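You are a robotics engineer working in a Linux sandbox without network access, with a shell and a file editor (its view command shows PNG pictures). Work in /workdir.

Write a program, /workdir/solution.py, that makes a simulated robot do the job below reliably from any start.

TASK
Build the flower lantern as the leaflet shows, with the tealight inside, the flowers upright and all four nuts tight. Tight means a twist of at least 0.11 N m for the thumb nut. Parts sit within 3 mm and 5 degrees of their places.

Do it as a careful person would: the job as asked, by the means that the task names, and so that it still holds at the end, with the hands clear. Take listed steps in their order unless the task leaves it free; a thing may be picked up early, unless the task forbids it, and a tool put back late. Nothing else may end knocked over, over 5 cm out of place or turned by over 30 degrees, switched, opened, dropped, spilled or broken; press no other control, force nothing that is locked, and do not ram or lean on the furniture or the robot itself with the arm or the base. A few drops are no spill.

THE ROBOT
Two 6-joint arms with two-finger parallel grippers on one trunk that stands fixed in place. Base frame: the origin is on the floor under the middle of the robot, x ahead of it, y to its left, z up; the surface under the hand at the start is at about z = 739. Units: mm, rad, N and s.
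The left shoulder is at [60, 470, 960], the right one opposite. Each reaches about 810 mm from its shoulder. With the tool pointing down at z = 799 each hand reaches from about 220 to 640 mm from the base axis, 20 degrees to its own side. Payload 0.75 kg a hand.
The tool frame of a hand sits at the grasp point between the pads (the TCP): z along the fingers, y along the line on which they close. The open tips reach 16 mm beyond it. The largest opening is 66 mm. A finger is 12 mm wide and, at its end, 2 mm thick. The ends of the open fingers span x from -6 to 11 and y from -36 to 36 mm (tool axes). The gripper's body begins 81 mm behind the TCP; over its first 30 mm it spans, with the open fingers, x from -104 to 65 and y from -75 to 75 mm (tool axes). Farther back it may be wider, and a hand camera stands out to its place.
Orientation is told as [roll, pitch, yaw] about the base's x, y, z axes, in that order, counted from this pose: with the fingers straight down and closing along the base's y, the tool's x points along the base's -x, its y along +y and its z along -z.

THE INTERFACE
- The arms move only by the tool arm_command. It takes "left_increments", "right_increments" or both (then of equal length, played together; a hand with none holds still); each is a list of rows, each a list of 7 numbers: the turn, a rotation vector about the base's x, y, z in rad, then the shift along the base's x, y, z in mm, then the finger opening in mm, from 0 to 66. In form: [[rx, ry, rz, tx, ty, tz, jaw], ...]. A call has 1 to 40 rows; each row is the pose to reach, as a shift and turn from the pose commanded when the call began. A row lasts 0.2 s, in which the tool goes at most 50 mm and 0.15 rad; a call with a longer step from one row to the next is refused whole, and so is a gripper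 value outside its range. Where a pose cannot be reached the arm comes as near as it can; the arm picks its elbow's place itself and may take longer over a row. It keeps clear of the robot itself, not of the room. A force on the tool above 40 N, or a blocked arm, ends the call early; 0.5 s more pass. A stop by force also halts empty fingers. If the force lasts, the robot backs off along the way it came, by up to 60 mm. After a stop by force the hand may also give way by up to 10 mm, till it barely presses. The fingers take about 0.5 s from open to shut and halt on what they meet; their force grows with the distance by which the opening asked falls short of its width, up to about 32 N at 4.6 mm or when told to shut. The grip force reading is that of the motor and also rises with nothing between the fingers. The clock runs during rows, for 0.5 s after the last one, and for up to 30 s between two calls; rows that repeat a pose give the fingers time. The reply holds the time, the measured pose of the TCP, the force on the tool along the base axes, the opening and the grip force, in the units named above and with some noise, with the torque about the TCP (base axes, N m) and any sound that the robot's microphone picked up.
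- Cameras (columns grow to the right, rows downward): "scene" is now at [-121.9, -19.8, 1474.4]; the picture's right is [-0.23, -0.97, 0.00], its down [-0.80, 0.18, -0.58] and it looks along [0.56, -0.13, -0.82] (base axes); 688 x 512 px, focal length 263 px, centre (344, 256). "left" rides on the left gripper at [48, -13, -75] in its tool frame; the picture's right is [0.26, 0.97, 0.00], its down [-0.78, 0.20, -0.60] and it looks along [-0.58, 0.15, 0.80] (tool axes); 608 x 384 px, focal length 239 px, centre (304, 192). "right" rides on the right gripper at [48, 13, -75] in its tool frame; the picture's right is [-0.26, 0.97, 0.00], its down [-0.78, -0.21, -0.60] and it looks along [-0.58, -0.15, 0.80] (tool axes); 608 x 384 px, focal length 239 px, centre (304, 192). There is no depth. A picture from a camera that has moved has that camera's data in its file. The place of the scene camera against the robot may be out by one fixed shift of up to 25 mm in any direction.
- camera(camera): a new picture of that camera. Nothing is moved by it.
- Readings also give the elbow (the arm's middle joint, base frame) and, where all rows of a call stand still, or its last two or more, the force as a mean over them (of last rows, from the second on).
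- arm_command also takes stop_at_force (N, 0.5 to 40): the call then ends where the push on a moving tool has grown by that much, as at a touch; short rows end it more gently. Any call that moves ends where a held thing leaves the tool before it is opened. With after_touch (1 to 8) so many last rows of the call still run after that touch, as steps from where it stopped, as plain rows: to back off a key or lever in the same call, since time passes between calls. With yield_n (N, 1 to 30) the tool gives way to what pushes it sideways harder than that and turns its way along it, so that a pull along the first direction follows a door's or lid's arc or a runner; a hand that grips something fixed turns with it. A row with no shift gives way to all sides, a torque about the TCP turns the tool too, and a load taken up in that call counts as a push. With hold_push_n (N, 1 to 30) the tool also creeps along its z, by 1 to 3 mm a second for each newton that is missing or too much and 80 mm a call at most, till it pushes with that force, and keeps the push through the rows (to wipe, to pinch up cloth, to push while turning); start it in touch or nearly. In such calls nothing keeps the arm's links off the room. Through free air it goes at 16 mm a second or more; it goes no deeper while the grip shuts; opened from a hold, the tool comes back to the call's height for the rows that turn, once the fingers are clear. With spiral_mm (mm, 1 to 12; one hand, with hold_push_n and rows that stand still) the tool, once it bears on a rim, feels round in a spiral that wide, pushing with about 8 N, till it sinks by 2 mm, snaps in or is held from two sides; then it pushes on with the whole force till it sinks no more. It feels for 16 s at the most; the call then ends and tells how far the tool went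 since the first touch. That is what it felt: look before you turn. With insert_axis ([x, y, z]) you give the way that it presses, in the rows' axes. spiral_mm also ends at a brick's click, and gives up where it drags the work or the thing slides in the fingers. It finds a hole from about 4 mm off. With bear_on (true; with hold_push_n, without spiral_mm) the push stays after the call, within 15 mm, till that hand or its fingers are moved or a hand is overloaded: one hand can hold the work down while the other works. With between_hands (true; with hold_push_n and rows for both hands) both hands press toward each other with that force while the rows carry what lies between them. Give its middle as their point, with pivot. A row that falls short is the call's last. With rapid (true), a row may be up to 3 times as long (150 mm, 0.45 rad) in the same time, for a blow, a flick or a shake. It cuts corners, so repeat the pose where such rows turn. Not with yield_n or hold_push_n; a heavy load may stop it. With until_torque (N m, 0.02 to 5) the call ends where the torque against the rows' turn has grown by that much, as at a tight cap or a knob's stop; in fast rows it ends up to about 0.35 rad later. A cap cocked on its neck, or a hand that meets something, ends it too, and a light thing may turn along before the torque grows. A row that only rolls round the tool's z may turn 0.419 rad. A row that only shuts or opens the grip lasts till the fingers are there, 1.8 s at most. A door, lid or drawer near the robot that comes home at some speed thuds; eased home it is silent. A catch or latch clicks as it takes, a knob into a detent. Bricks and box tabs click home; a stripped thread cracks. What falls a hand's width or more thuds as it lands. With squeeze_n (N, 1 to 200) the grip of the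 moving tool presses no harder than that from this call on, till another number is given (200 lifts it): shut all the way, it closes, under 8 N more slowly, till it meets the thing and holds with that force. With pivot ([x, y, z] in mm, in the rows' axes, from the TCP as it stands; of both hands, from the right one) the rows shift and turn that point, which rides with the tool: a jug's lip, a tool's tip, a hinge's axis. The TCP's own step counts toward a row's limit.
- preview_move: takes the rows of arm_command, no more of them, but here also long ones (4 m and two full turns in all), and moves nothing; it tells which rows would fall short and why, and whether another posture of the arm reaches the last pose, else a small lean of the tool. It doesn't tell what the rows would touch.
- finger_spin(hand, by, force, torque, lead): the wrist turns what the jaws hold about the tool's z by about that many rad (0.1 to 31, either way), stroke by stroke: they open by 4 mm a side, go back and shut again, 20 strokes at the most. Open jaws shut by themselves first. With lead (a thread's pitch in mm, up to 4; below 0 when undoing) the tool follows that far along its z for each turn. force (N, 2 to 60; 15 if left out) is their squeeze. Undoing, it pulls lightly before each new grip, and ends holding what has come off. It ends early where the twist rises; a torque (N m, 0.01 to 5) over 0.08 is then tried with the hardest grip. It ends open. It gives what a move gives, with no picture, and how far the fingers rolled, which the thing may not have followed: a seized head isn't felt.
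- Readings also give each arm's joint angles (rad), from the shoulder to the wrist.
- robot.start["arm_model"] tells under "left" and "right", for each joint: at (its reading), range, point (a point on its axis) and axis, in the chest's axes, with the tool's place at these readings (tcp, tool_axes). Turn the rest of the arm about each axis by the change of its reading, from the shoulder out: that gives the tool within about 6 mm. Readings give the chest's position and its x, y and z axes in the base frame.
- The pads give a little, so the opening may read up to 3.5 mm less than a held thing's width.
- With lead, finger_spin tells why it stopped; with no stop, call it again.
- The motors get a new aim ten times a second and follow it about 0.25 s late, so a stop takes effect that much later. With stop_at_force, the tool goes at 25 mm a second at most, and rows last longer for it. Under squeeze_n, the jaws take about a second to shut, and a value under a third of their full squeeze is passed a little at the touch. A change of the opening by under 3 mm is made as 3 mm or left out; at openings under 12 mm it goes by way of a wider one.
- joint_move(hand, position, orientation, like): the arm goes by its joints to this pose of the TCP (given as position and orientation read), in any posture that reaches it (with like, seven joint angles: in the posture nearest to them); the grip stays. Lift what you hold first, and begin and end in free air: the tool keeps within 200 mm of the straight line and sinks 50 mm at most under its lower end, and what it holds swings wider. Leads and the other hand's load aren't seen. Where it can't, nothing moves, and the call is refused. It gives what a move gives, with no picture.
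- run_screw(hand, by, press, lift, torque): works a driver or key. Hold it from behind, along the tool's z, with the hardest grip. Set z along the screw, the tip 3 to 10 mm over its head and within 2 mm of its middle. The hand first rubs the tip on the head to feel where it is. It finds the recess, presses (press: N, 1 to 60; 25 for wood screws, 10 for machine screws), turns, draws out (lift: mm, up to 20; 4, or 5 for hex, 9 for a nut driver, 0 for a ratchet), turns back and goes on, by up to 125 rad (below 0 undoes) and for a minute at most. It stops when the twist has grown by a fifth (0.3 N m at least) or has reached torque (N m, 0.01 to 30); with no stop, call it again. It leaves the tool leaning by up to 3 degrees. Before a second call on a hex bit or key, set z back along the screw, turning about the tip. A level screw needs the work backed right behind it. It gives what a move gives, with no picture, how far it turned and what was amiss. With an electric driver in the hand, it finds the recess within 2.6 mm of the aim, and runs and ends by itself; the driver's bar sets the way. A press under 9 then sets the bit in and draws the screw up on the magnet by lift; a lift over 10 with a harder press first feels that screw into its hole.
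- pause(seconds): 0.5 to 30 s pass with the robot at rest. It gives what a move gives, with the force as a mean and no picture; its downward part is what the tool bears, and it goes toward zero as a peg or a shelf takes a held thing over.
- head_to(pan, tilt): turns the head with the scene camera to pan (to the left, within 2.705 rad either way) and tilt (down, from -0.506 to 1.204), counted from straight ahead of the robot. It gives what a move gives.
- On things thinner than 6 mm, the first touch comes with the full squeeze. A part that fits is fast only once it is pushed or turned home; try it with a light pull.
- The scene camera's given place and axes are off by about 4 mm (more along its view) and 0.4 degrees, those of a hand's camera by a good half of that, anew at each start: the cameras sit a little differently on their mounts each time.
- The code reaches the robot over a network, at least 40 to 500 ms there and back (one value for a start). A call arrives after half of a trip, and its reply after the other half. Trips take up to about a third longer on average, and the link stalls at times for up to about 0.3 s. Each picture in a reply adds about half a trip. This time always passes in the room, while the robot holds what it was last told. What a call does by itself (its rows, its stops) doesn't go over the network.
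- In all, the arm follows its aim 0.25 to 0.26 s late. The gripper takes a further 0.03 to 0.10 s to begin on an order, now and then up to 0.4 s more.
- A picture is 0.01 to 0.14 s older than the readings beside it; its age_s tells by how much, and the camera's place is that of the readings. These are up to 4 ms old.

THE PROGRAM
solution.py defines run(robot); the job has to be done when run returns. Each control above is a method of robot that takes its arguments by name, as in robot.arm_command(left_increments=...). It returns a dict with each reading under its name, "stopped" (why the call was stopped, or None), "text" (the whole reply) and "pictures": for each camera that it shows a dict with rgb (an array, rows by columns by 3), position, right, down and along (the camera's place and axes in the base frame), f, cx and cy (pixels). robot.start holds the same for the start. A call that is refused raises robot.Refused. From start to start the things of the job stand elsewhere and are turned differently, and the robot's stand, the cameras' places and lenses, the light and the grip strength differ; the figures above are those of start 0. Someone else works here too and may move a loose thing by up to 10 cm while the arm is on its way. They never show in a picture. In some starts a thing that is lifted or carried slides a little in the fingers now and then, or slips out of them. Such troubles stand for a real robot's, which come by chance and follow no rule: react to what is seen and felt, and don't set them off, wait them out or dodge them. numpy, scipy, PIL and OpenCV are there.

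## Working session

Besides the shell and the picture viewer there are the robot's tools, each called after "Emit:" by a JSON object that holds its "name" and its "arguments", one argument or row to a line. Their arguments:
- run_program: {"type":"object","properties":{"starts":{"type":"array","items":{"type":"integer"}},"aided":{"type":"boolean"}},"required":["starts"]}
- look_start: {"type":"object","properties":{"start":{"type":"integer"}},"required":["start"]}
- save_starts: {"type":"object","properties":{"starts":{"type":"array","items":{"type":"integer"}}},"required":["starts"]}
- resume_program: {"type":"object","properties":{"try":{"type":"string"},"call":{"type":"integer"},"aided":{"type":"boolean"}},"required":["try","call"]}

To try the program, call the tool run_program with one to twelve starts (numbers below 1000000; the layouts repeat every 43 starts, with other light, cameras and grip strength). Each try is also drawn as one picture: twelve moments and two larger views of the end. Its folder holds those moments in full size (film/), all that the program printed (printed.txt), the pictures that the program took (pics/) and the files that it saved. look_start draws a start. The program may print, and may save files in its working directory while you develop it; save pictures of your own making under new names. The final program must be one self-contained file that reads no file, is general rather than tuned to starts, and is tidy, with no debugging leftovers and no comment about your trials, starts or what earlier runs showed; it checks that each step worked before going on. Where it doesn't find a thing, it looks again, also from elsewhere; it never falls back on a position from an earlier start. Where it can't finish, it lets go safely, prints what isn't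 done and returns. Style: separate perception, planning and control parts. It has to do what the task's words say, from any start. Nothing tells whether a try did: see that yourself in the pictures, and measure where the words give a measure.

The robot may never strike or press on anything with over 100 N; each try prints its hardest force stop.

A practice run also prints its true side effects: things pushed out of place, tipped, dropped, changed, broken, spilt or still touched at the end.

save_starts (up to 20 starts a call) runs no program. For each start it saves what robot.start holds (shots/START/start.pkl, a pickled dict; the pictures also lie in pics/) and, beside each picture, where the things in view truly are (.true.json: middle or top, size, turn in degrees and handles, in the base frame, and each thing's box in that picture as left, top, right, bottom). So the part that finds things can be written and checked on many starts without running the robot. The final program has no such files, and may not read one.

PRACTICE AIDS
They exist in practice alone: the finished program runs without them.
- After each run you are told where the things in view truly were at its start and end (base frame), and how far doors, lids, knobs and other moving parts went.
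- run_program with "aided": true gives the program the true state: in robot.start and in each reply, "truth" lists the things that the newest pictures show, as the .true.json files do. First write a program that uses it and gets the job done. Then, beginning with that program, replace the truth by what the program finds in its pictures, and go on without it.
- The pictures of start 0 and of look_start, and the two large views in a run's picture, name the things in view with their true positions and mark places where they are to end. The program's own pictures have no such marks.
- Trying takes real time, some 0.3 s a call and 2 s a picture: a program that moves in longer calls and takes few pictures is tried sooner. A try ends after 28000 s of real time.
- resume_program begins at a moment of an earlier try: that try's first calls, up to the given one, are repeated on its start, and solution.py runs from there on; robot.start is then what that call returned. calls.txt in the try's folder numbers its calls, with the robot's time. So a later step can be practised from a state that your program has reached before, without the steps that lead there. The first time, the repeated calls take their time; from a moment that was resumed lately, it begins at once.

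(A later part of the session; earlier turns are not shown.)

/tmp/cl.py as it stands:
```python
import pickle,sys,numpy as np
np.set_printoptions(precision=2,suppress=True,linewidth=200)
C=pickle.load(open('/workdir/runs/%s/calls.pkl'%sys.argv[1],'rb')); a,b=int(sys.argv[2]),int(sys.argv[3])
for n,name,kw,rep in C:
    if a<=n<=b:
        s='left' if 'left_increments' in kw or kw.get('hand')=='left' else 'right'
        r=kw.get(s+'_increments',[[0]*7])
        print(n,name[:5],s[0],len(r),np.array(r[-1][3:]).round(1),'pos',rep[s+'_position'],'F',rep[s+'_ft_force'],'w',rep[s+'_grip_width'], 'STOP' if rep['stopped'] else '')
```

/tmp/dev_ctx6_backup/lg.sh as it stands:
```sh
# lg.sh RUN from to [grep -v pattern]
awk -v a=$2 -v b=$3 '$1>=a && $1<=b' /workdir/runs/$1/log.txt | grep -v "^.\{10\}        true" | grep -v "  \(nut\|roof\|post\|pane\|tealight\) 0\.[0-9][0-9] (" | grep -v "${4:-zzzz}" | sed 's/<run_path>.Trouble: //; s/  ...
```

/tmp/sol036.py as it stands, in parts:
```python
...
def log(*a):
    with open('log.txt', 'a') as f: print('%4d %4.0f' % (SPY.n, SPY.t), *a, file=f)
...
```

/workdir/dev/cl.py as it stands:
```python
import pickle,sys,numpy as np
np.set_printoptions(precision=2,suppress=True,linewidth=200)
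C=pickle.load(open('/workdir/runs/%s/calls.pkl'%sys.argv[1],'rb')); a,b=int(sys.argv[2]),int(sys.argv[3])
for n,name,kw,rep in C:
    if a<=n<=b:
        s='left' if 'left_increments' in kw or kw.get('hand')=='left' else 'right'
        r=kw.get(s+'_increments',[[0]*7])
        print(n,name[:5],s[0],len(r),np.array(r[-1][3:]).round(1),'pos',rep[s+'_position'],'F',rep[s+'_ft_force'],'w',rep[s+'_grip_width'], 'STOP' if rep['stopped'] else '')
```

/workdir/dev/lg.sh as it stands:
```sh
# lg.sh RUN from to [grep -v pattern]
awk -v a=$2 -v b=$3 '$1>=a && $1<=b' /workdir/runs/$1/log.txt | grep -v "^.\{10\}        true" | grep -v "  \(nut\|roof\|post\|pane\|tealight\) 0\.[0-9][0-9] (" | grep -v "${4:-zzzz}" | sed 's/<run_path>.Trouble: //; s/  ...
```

```bash
cd /workdir && W=170 bash dev/lg.sh 036_start37 285 400 | cut -c1-170 | head -60; python3 dev/cl.py 036_start37 286 310 | cut -c1-150
```

```text
 285 416 locate nut (399.6 -273.7 737.9 yaw 31.1 tilt 0.1) [-0.4 -0 0.1 -0 1.3 -0 ] 0.73 314
 285 416 sites 7.9 [(401, -135), (401, -135), (401, -135)]
 285 416 DRAG (501.3 85.2 747.3 yaw -22.5 tilt 0.2) [-100 -220 0.] 14 of 14 right [-40 -40 85.] 30
 287 421 lantern (501.8 85.8 748.4 yaw -22.4 tilt 0.2) [0.5 0.5 1.1 1.3 1 1.2] 0.88 3492
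 290 425 at grip [-0.3 -0.8 -0.7 -8.3 2.1 4.3]
 291 426 width 17.2
 292 428 drag [-4 1.4 -2.8 -3.6 1.5 5.3] [9 10 -2.3] 17.2
 293 429 drag [-5.4 1.5 -3.3 -5.4 2.1 7.4] [8.9 8.5 -1.5] 17.2
 294 431 drag [-3 -0.1 -4 -12.1 5.9 4.5] [7.1 8.2 -0.9] 17.2
 295 433 drag [-2.4 -0.4 -4.6 -14.6 9.6 1.3] [7 8 -1.3] 17.2
 296 434 drag [1 -4 -6 -15.6 9.2 -2.9] [2 7.5 -0.9] 17.2
 297 436 drag [-3 -1.5 -5.7 -14.1 9.4 0.8] [6.3 7.3 -0.3] 17.2
 298 437 drag [0.6 -3.7 -5.9 -13.6 9.4 -0.9] [3.6 6.8 -0.8] 17.2
 299 439 drag [1.1 -3.1 -6.2 -10.7 9.6 -1.9] [4.4 7.9 0.4] 17.2
 300 440 drag [1.4 -3.8 -6 -13.6 10.7 -1.9] [4.3 7.3 -0.3] 17.2
 301 442 drag [0.2 -3.4 -5.9 -13.5 10.4 -1.9] [2.7 5.6 -1.9] 17.2
 302 443 drag [-0.2 -3.7 -6.1 -16.3 15.1 -1.9] [4.6 7.5 -0.5] 17.2
 303 444 drag [-0.5 -3.3 -5.9 -9.3 13 -3.3] [4.8 7.1 -1.2] 17.2
 304 446 drag [0.8 -2.5 -5.8 -8.1 11.7 -4.7] [4.6 6.5 -0.7] 17.2
 309 451 lantern (402.9 -130.9 747.7 yaw -22.5 tilt 0.1) [1.8 0.9 -0.7 -1.6 0.4 -2.4] 0.39 3608
 309 451 lantern (402.5 -132.3 748.7 yaw -23.1 tilt 0.1) [1.4 -0.6 0.2 -0.5 1.1 -12.8] 0.39 3676
 309 451 lantern (401.3 -129.0 747.5 yaw -20.0 tilt 0.0) [0.3 2.7 -0.9 0.2 -0.8 40.9] 0.37 3429
 309 451 lantern (406.2 -138.6 748.9 yaw -30.2 tilt 0.1) [5.2 -6.9 0.5 -1 -0.4 -136.9] 0.24 3245
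 309 451 lantern (400.7 -126.0 747.5 yaw -17.8 tilt 0.0) [-0.4 5.8 -0.9 0.5 -0.1 80.2] 0.36 3485
 309 451 lantern (408.8 -148.3 748.6 yaw -39.4 tilt 0.0) [7.8 -16.5 0.1 -0 0.6 -296.9] 0.26 3349
 309 451 lantern (386.0 -106.5 747.9 yaw 4.1 tilt 0.0) [-15 25.3 -0.6 0.2 0.1 461.5] 0.25 3369
 309 451 TROUBLE the lantern is not where it was ['work', 'step', 'step', 'move_lantern', 'drag', 'locate_lantern']
 368 536 lantern (402.1 -130.7 749.6 yaw -22.3 tilt 0.2) [1.1 1 1.1 2.4 1.8 0.9] 0.24 11302
 368 536 lantern (361.3 356.6 747.9 yaw -8.1 tilt 0.4) [-39.8 488.3 -0.6 -1.5 7.4 249.5] 0.16 10553
 368 536 lantern (370.3 -100.1 747.9 yaw 24.1 tilt 0.2) [-30.7 31.6 -0.5 0.5 -3.7 811.7] 0.79 11030
 368 536 sites 4.2 [(390, -100), (390, -100), (390, -100)]
 368 536 DRAG (370.3 -100.1 747.9 yaw 24.1 tilt 0.2) [20 0 0.] 2 of 2 right [40 -40 85.] 0
 370 551 lantern (370.1 -100.2 747.2 yaw 24.4 tilt 0.3) [-0.2 -0.1 -0.7 1.6 -0 5.4] 0.88 1961
 378 559 at grip [-0.1 -0.8 -1.5 -4.7 -11.1 1.5]
 379 560 width 17.2
 380 561 drag [3.4 -2.5 -0.8 0.1 -5.1 -5.4] [-10.9 -5.9 2.3] 17.2
 385 567 lantern (385.2 -99.4 747.3 yaw 26.5 tilt 0.3) [-1.5 -1.6 0.1 4.6 -2.8 36.5] 0.88 1843
 385 567 sites 1.1 [(385, -99), (385, -99), (385, -99)]
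 385 567 BUILD pane (542.8 -199.3 749.0 yaw 0.8 tilt 3.2) seat 3 right 5
 387 571 locate pane (542.9 -199.2 748.3 yaw 0.9 tilt 3.2) [0.2 0.1 -0.8 0.5 2.4 2.3] 0.89 424
 393 578 at grip [0.3 -0.2 -0.2 6.5 -10 -0.6]
 394 579 width 2.7
 395 579 gripped [-0.4 -0.3 -0.1 0.8 -2.4 -0.4] 0.88 230
 397 581 held [-0 0.3 -0.7 -2.8 -1.8 -1.1] 0.86 317
 399 586 held [0.1 0.1 0.2 -1 2 -1.9] 0.95 319
 399 586 lantern (385.2 -99.2 747.5 yaw 26.5 tilt 0.2) [0 0.2 0.1 -1.9 2.2 -1.2] 0.83 1751
286 arm_c r 13 [ 36.3 313.9  60.8  36. ] pos [446.1, 35.8, 876.2] F [1.7, 2.1, 1.8] w 36.3 
288 arm_c r 4 [  7.2  13.8 -13.5  36. ] pos [449.4, 46.7, 854.6] F [-6.3, -7.3, 0.6] w 36.3 
289 arm_c r 3 [  4.    7.8 -14.1  36. ] pos [455.0, 55.5, 841.7] F [-7.1, -9.4, 0.3] w 36.3 
290 arm_c r 1 [-0.5  1.2 -6.7 36. ] pos [455.1, 57.8, 837.8] F [-1.5, -2.3, 1.9] w 36.3 
291 arm_c r 1 [0. 0. 0. 0.] pos [454.9, 58.2, 837.7] F [-1.9, -2.1, 4.6] w 17.2 
292 arm_c r 5 [-18.    2.3  26.4   0. ] pos [439.0, 56.1, 839.5] F [9.0, 10.0, -2.3] w 17.2 
293 arm_c r 3 [-20.2   0.2  -1.2   0. ] pos [420.5, 56.2, 840.1] F [8.9, 8.5, -1.5] w 17.2 
294 arm_c r 5 [-20.7 -19.7  -2.8   0. ] pos [397.8, 38.3, 840.8] F [7.1, 8.2, -0.9] w 17.2 
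295 arm_c r 5 [-20.4 -20.   -2.7   0. ] pos [376.9, 19.1, 841.5] F [7.0, 8.0, -1.3] w 17.2 
296 arm_c r 4 [  2.2 -21.8  -1.6   0. ] pos [373.1, 2.9, 842.9] F [2.0, 7.5, -0.9] w 17.2 
297 arm_c r 5 [-22.9 -18.3  -2.5   0. ] pos [356.8, -19.2, 842.7] F [6.3, 7.3, -0.3] w 17.2 
298 arm_c r 4 [  1.9 -21.6  -1.5   0. ] pos [352.8, -36.8, 842.9] F [3.6, 6.8, -0.8] w 17.2 
299 arm_c r 4 [ -0.4 -20.1  -1.4   0. ] pos [351.9, -57.2, 843.3] F [4.4, 7.9, 0.4] w 17.2 
300 arm_c r 4 [ -0.4 -20.1  -1.3   0. ] pos [351.1, -76.1, 843.2] F [4.3, 7.3, -0.3] w 17.2 
301 arm_c r 4 [ -0.4 -20.1  -1.3   0. ] pos [351.9, -96.2, 843.2] F [2.7, 5.6, -1.9] w 17.2 
302 arm_c r 4 [ -0.4 -20.   -1.2   0. ] pos [352.0, -115.5, 843.5] F [4.6, 7.5, -0.5] w 17.2 
303 arm_c r 4 [ -1.6 -20.1  -1.4   0. ] pos [352.0, -135.7, 843.5] F [4.8, 7.1, -1.2] w 17.2 
304 arm_c r 4 [ -0.4 -19.9  -0.9   0. ] pos [350.4, -156.1, 843.5] F [4.6, 6.5, -0.7] w 17.2 
305 arm_c r 5 [ -2.5   0.1 -15.9   0. ] pos [351.7, -155.3, 843.4] F [-4.9, -5.7, 16.5] w 17.2 
306 arm_c r 1 [ 2.3  2.9 12.3  0. ] pos [351.7, -154.9, 843.8] F [-0.8, -0.7, 0.6] w 17.2 
307 arm_c r 1 [ 0.   0.   0.  28.2] pos [352.0, -155.8, 843.4] F [1.0, 0.3, 0.7] w 28.1 
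308 arm_c r 6 [ 3.3  1.5 58.6 28.2] pos [351.8, -157.2, 888.6] F [-1.2, -0.4, -3.9] w 28.1 
310 arm_c l 1 [ 2.5 -0.5  1.8 28.2] pos [270.0, 435.2, 1005.2] F [-3.7, 0.5, -2.9] w 28.1 
```

```bash
cd /workdir && grep -H DRAG runs/03[1356]_start*/log.txt | grep " 85\.\]" | cut -c6-170; echo; grep -h DRAG runs/03[1356]_start*/log.txt | grep -o "[0-9]*\.\] -\?[0-9]*$" | sort | uniq -c | sort -k2,2 -k3,3n; sed -n '/^class Sites/,$p' dev/p6_plan.py
```

```text
031_start44/log.txt: 343  543 DRAG (429.4 2.2 751.1 yaw -45.3 tilt 0.4) [ -20. -100.    0.] 6 of 6 right [ 40. -40.  85.] 10
031_start44/log.txt: 646 1056 DRAG (415.8 -88.8 751.3 yaw -71.1 tilt 0.2) [-20. -20.   0.] 2 of 2 right [ 40. -40.  85.] 0
031_start47/log.txt: 412  633 DRAG (459.7 23.2 743.4 yaw -54.1 tilt 0.2) [ -20. -160.    0.] 9 of 9 right [ 40. -40.  85.] 10
031_start49/log.txt: 317  442 DRAG (405.7 94.7 748.3 yaw 31.8 tilt 0.1) [ -20. -180.    0.] 10 of 10 right [-40. -40.  85.] 20
031_start52/log.txt: 328  445 DRAG (414.5 27.5 750.0 yaw 25.4 tilt 0.1) [ -20. -120.    0.] 7 of 7 right [-40. -40.  85.] 10
031_start55/log.txt: 351  486 DRAG (461.3 22.4 749.1 yaw 13.1 tilt 0.2) [ -60. -120.    0.] 7 of 7 right [-40. -40.  85.] 10
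033_start45/log.txt: 340  493 DRAG (352.9 15.6 747.5 yaw -50.3 tilt 0.2) [  0. -80.   0.] 5 of 5 right [ 40. -40.  85.] 0
033_start50/log.txt: 286  381 DRAG (458.3 99.1 750.8 yaw 17.5 tilt 0.1) [-120. -120.    0.] 7 of 7 left [-40.  40.  85.] 0
033_start67/log.txt: 344  488 DRAG (345.4 -14.7 748.7 yaw -35.1 tilt 0.0) [  0. -60.   0.] 4 of 4 right [ 40. -40.  85.] 0
033_start72/log.txt: 333  618 DRAG (411.2 94.0 750.8 yaw 8.7 tilt 0.3) [   0. -240.    0.] 13 of 13 right [-40. -40.  85.] 20
033_start86/log.txt: 236  324 DRAG (368.5 -73.4 747.5 yaw 5.0 tilt 0.1) [-60.  40.   0.] 4 of 4 right [-40.  40.  85.] 0
035_start13/log.txt: 409  547 DRAG (438.3 30.9 749.5 yaw -57.4 tilt 0.2) [   0. -180.    0.] 10 of 10 right [ 40. -40.  85.] 10
035_start14/log.txt: 249  353 DRAG (372.2 15.2 751.1 yaw 33.3 tilt 0.1) [-20. -60.   0.] 4 of 4 right [-40. -40.  85.] 0
035_start17/log.txt: 402  588 DRAG (394.6 33.1 748.8 yaw 2.8 tilt 0.1) [   0. -140.    0.] 8 of 8 right [-40. -40.  85.] 10
035_start18/log.txt: 253  412 DRAG (355.9 29.1 752.7 yaw 47.4 tilt 0.0) [  0. -80.   0.] 5 of 5 right [-40. -40.  85.] 0
035_start22/log.txt: 304  462 DRAG (348.6 -4.2 748.0 yaw -6.2 tilt 0.2) [-20. -40.   0.] 3 of 3 right [-40. -40.  85.] 0
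035_start25/log.txt: 281  415 DRAG (465.1 116.8 749.8 yaw 9.0 tilt 0.2) [ -80. -200.    0.] 11 of 11 left [-40.  40.  85.] 20
035_start26/log.txt: 239  338 DRAG (452.8 48.4 748.0 yaw -6.7 tilt 0.4) [-120. -120.    0.] 9 of 9 right [-40. -40.  85.] 20
035_start27/log.txt: 366  596 DRAG (352.0 66.5 743.7 yaw 19.0 tilt 0.2) [  0. -80.   0.] 5 of 5 right [-40. -40.  85.] 10
035_start30/log.txt: 845 1367 DRAG (378.6 51.2 749.4 yaw 6.6 tilt 0.1) [  20. -140.    0.] 8 of 8 right [-40. -40.  85.] 10
035_start5/log.txt: 287  408 DRAG (402.7 29.7 749.9 yaw 12.7 tilt 0.1) [   0. -120.    0.] 7 of 7 right [-40. -40.  85.] 10
036_start153/log.txt: 355  503 DRAG (342.6 -15.7 745.7 yaw -42.0 tilt 0.0) [ 20. -60.   0.] 4 of 4 right [ 40. -40.  85.] 0
036_start31/log.txt: 341  573 DRAG (402.5 -42.9 750.2 yaw 17.9 tilt 0.2) [  0. -80.   0.] 5 of 5 right [-40. -40.  85.] 0
036_start32/log.txt: 314  406 DRAG (355.3 -18.3 747.5 yaw -43.7 tilt 0.1) [-20. -20.   0.] 2 of 2 right [-40. -40.  85.] 0
036_start36/log.txt: 303  428 DRAG (402.4 53.3 750.1 yaw 4.6 tilt 0.4) [ -20. -200.    0.] 11 of 11 right [-40. -40.  85.] 10
036_start37/log.txt: 285  416 DRAG (501.3 85.2 747.3 yaw -22.5 tilt 0.2) [-100. -220.    0.] 14 of 14 right [-40. -40.  85.] 30
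036_start37/log.txt: 368  536 DRAG (370.3 -100.1 747.9 yaw 24.1 tilt 0.2) [20.  0.  0.] 2 of 2 right [ 40. -40.  85.] 0
036_start40/log.txt: 322  517 DRAG (363.2 -21.2 751.4 yaw -21.1 tilt 0.1) [-20. -20.   0.] 2 of 2 right [-40. -40.  85.] 0
036_start41/log.txt: 303  414 DRAG (366.1 -31.9 754.0 yaw -34.3 tilt 0.1) [-20. -20.   0.] 2 of 2 right [-40. -40.  85.] 0
036_start42/log.txt: 391  630 DRAG (399.3 -26.6 749.9 yaw 1.8 tilt 0.1) [   0. -120.    0.] 7 of 7 right [-40. -40.  85.] 0

      2 128.] 5
     10 65.] 0
     24 65.] 10
      9 65.] 20
     15 85.] 0
     10 85.] 10
      4 85.] 20
      1 85.] 30
class Sites:
    """The arms reach over the lantern only on some of the board. This plans, on a grid of shifts
    from its present place, where it stands for each of the leaflet's steps that are left."""

    GRID = 20.0
    SHIFT_COST = 3.0        # of moving the lantern or another part
    OUT_OF_REACH = 70.0     # the cost of a seat that has to be filled with the lantern elsewhere
    PASSING, STANDING = 16.0, 45.0  # the room that it needs from loose parts

    def __init__(self, planner, stay=True):
        self.planner, self.bench = planner, planner.bench
        self.base = self.bench.base.pose
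        shifts = box(np.arange(-300, 301, self.GRID), np.arange(-600, 601, self.GRID), (0,))
        self.shifts = shifts[np.argsort(np.linalg.norm(shifts, axis=1))]
        room = np.minimum(-self.bench.beyond_edge(self.base[:3, 3] + self.shifts) - 62,
                          np.min([self.gaps(part.skin[::9], True) for part in self.bench.racks + self.bench.loose(PANE)], 0) - 20)
        allowed = room >= min(0, room[0] - 2)
        self.shifts, self.cramped = self.shifts[allowed], -0.2 * room[allowed].clip(max=0)
        self.cramped += 100 * (not stay) * (np.linalg.norm(self.shifts, axis=1) < 50)
        self.margin = 7.0 * self.shifts.any(1)  # a move doesn't end exactly where it should
        self.gap_to = {part: self.gaps(part.skin[::5], part.shape is POST) for part in self.bench.loose() if part.shape not in (BASE, PANE)}
        self.clearing = {part: self.SHIFT_COST * (50 if not any(planner.takes(part)) else 2 if part.shape.turns else 1) for part in self.gap_to}
        self.costs = {shape: self.step_costs(shape) for shape in steps_from(self.bench.due())}
        self.routes = self.plan()
        self.next_route = self.routes[self.bench.due()]

    def gaps(self, points, swinging=False):
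        """How far the nearest of the points lies outside the base's outline, at each shift."""
        tree, shifts = KDTree(apply(inverse(self.base), points)[:, :2]), (self.shifts @ self.base[:3, :3])[:, :2]
        gaps = tree.query(shifts, p=np.inf)[0] - BASE_SIDE / 2
        return np.minimum(gaps, tree.query(shifts)[0] - BASE.radius + 10) if swinging else gaps

    def filling_costs(self, side, shape, seat, grip, lantern):
        """The cost of filling a seat, at each shift."""
        tools = self.bench.seat_pose(shape, seat) @ symmetries(shape, True) @ grip.tool
        distance = self.planner.stretch(side, wrists(tools) + UP * (ENTRY[shape] + 12) + self.shifts[:, None])
        costs = np.where(distance + self.margin[:, None] < WRIST_REACH, (np.maximum(distance - 565, 0) / 18) ** 2, np.inf) + 0.1 * lean_cost(tools)
        clear = [np.isfinite(costs[:, k]).any() and self.planner.clearance(T, grip.width + RELEASE, lantern) > 3 for k, T in enumerate(tools)]
        return costs[:, clear].min(1, initial=np.inf)

    def fetching_costs(self, side, part, grip):
        """The cost of taking a part from beside the lantern, at each shift."""
        tools = part.pose @ symmetries(part.shape, tilt_of(part.pose) < 1) @ grip.tool
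        costs = np.full(len(self.shifts), np.inf)
        for T, cost in zip(tools, self.planner.rough_costs(side, tools, [LIFT * UP], STAND_OFF)):
            if cost < np.inf:
                points = apply(T, hand_model(round(grip.opening))[1])
                costs = np.minimum(costs, np.where(self.gaps(points[points[:, 2] < self.bench.level + ROD_TOP + 4]) > self.margin - 7, 0.1 * cost, np.inf))
        return costs

    def relay_costs(self, side, part):
        """The cost of shifting a part to where a hand can take it to build it in, at each shift."""
        planner, shape = self.planner, part.shape
        staying = [other for other in self.gap_to if other is not part and other.shape in steps_from(shape)] + self.bench.racks
        places, costs = planner.spots(shape, np.vstack([other.skin[::5] for other in staying] or [np.zeros((0, 3))]))
        takes = [planner.reach_costs(taker, places, shape, grip.held, WRIST_REACH - 8) for taker in SIDES for grip in GRIPS[shape][::2]
                 if planner.rough_costs(taker, part.pose @ symmetries(shape) @ grip.tool, [LIFT * UP], STAND_OFF).min() < np.inf]
        costs = costs + np.min(takes or [np.full(len(places), np.inf)], 0)
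        costs += np.min([planner.reach_costs(side, places, shape, grip.held, WRIST_REACH - 8) for grip in BUILDING_GRIPS[shape]], 0)
        away = (places - self.base[:3, 3] - self.shifts[:, None]) @ self.base[:3, :2]
        clear = abs(away).max(2) - BASE_SIDE / 2 > max(65, shape.radius + 15) + self.margin[:, None]
        return self.SHIFT_COST + np.where(clear, 0.3 * costs, np.inf).min(1, initial=40)

    def step_costs(self, shape):
        """The cost of building in what is left of a shape, at each shift."""
        bench = self.bench
        earlier = [other for other in SEATS if other not in steps_from(shape)]
        lantern = np.vstack([bench.base.skin, *(apply(self.base @ seat, other.skin) for other in earlier for seat in SEATS[other])])
        seats, parts = bench.open_seats(shape), bench.loose(shape)
        table = np.full((len(seats), len(seats), len(self.shifts)), np.inf)
        for side in SIDES:
            relays = [np.inf if shape is PANE else self.relay_costs(side, part) for part in parts]
            for grip in BUILDING_GRIPS[shape]:
                filling = np.array([self.filling_costs(side, shape, seat, grip, lantern) for seat in seats])
                fetching = np.zeros_like(filling)
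                for row, part, relay in zip(fetching, parts, relays):
                    row += np.minimum(relay, self.fetching_costs(side, part, grip))
                table = np.minimum(table, fetching[:, None] + filling)
        orders = itertools.permutations(range(len(seats)))
        return np.min([table[range(len(seats)), order].clip(max=self.OUT_OF_REACH).sum(0) for order in orders], 0)

    def hems_in(self, part):
        """At each shift, whether a part has to be cleared away before the lantern is moved there."""
        return self.gap_to[part] < (self.PASSING if part.shape is ROOF else self.STANDING)

    def move_costs(self, shape):
        """The cost of moving the lantern from each shift to each before a step, and the shift passed last on the way."""
        lengths = np.linalg.norm(self.shifts[:, None] - self.shifts, axis=2)
        late = PANE not in steps_from(shape) or self.bench.built(PANE)
        steps, arriving = lengths / 300, np.full(len(lengths), self.SHIFT_COST * (4 if late else 1))
        for part, gap in self.gap_to.items():
            if part.shape in steps_from(shape):
                hit = gap < min(self.PASSING, gap[0] - 1)
                steps += self.clearing[part] * np.outer(~hit, hit)
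                arriving += self.clearing[part] * (self.hems_in(part) & ~hit)
        costs, before = dijkstra(np.where(lengths < 1.5 * self.GRID, steps, 0), return_predecessors=True)
        return (costs + arriving) * (lengths > 0), before

    def plan(self):
        """For each shape that is left, the indices of the shifts along which the lantern moves before it is built in."""
        value, choices = 0, []
        for shape in reversed(steps_from(self.bench.due())):
            costs, before = self.move_costs(shape)
            costs += value + self.costs[shape] + self.cramped
            value = costs.min(1)
            choices.insert(0, (shape, costs.argmin(1), before))
        here, routes = 0, {}
        for shape, goals, before in choices:
            route = [goals[here]]
            while route[0] != here:
                route.insert(0, before[here, route[0]])
            here, routes[shape] = route[-1], route
        log("sites %.1f" % value[0], [tuple((self.base[:2, 3] + self.shifts[r[-1]][:2]).round().astype(int).tolist()) for r in routes.values()])
        return routes

    def hopeless(self):
        shape = self.bench.due()
        return self.costs[shape].min() >= self.OUT_OF_REACH * len(self.bench.open_seats(shape))

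    def blockers(self):
        """The loose parts that are in the way of the next move."""
        route = self.next_route
        return [part for part, gap in self.gap_to.items()
                if gap[route[1:]].min() < min(self.PASSING, gap[0] - 1) or self.hems_in(part)[route[-1]]]

    def users(self, shape):
        """The (side, grip) that are likely to build in a shape."""
        place = self.base[:3, 3] + self.shifts[self.routes[shape][-1]]
        distances = {side: self.planner.stretch(side, place) for side in SIDES}
        return [(side, grip) for side in SIDES if distances[side] < min(distances.values()) + 40 for grip in BUILDING_GRIPS[shape][::2]]

    def swept(self, route, shape):
        """Points that mark the room which the lantern needs from a shape, along a route and at its end."""
        outline = box(*[np.linspace(-BASE_SIDE / 2, BASE_SIDE / 2, 13)] * 2, (0,))
        return np.vstack([*(apply(self.base, 1.15 * outline) + self.shifts[k] for k in route),
                          apply(self.base, (1.65 if len(route) > 1 and shape is not ROOF else 1) * outline) + self.shifts[route[-1]],
                          apply(self.base, outline) + self.shifts[route[-1]] + UP * ROD_TOP])

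    def shifting(self, part, users=None, keep_clear=()):
        """Planner.shifting to a place that the lantern doesn't need, nor the hands to get at some other parts."""
        routes = [route for shape, route in self.routes.items() if part.shape in steps_from(shape)]
        reserved, avoided = ([self.swept(route, part.shape) for route in chosen] for chosen in (routes[:1], routes))
        reserved += [other.middle + radius * ring_directions(24) for other in keep_clear for radius in range(20, 141, 20)]
        return self.planner.shifting(part, users or self.users(part.shape), np.vstack(reserved), np.vstack(avoided))
```

```bash
cd /workdir && cat > /tmp/dz.py <<'E'
import glob,re
for f in sorted(glob.glob('runs/03[1356]_start*/log.txt')):
    cur=None
    for l in list(open(f))+['0 0 END']:
        w=l.split()
        if len(w)<3: continue
        if w[2] in('BUILD','TROUBLE','SHIFT','DRAG','END'):
            if cur and len(cur)>5: print(*cur)
            cur=[f.split('/')[1].replace('_start',':'),w[-1],'post' if '85.]' in l else 'rod '] if w[2]=='DRAG' else None
        elif cur and w[2]=='drag': cur.append('%.0f'%(-1-float(re.findall(r'-?\d+\.?\d*',l[10:])[2])))
E
python3 /tmp/dz.py | sort -k3,3 -s
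```

```text
031:44 10 post 0 -0 0 0 0
031:47 10 post -0 -0 -0 -0 -1 -1 -1 -1
031:49 20 post -0 0 -0 -0 -0 -0 -0 -0 -1
031:52 10 post 0 0 0 0 0 0
031:55 10 post 1 1 2 1 2 1
033:45 0 post 0 1 0 0
033:50 0 post 0 0 0 0 -0 -0
033:67 0 post 0 0 0
033:72 20 post -0 -0 -0 -0 -0 -0 -1 -0 -0 -0 -0 -1
033:86 0 post 0 0 0
035:13 10 post 1 1 1 1 1 1 1 1 1
035:14 0 post 0 0 0
035:17 10 post 0 0 0 0 0 0 0
035:18 0 post 0 0 0 0
035:25 20 post 0 0 0 -0 -0 -0 -0 -0 -0 -0
035:26 20 post 0 0 0 0 -0 -0 0 0
035:27 10 post 0 0 0 0
035:30 10 post 0 0 1 1 1 2 2
035:5 10 post 0 0 0 0 0 0
036:153 0 post 0 0 1
036:31 0 post 0 0 -0 0
036:36 10 post 0 1 1 1 1 2 2 1 1 1
036:37 30 post 2 2 3 4 5 5 5 5 5 5 5 5 5
036:42 0 post -0 0 0 0 -0 -0
031:47 20 rod  0 -0 -1 -0 -1 -1
031:47 10 rod  -0 -0 -0
031:49 0 rod  -0 -0 -0 -0 -1 -1
031:52 20 rod  0 0 0 0 0 -0
031:58 10 rod  0 0 0 1 0 1
031:66 10 rod  -0 -0 -1 -1 -1 -1
031:78 10 rod  0 -0 -0 -1 -1 -1 -1
033:109 10 rod  -0 -0 -0 -0 -0
033:45 10 rod  -1 -1 -1 -1 -1 -1
033:51 20 rod  0 -0 0 0 0 -0
033:53 10 rod  0 -0 -0 -0
033:54 10 rod  -0 -0 -0 -0 -0 -0
033:63 0 rod  -0 0 -0 -0
033:67 0 rod  0 -0 0 -0 -0
033:72 10 rod  -0 -1 -1 -1 -1 -1
033:77 20 rod  -0 -0 0 -0 -0 -0
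035:13 10 rod  -0 -2 -2 -2 -2 -2
035:13 20 rod  -0 -0 -0 -0
035:17 20 rod  -0 0 -0
035:18 10 rod  0 -0 0 0 0 0
035:19 10 rod  0 0 0 -0 0 -0
035:21 0 rod  -0 -0 -0 0 0 -0
035:22 10 rod  0 -0 -0 -0 -0 -0
035:25 10 rod  0 -0 -0 -0
035:27 10 rod  -0 -1 -1 -1 -1 -1
035:30 10 rod  0 0 -0
035:5 20 rod  0 -0 -0 -0 -0
036:152 10 rod  0 -0 -0 -0 -0
036:153 0 rod  0 0 0 -0 -0
036:31 10 rod  -0 -0 -1 -1 -1
036:32 10 rod  0 -0 -0 -0 -0 -0
036:36 20 rod  0 -0 -0 -0 -0 -1
036:38 0 rod  -0 -0 -1 -1 -2
036:39 0 rod  0 0 0 1 0 1
036:40 10 rod  0 -0 0 0 -0 -0
036:41 20 rod  -0 -0 -1 -1 -1 -1
036:42 10 rod  0 0 -0 -1 -1 -1
```

```bash
cd /workdir; wc -l dev/p*.py; ls runs | tail -15
```

```text
   199 dev/p1_basics.py
   203 dev/p2_shapes.py
   183 dev/p3_calib.py
   202 dev/p4_fit.py
   113 dev/p5_world.py
   239 dev/p5z_find.py
   467 dev/p6_plan.py
   174 dev/p7_arm.py
   505 dev/p8_skills.py
   194 dev/p9_task.py
    68 dev/plansim.py
  2547 total
035_start27
035_start30
035_start5
036_start152
036_start153
036_start31
036_start32
036_start33
036_start36
036_start37
036_start38
036_start39
036_start40
036_start41
036_start42
```

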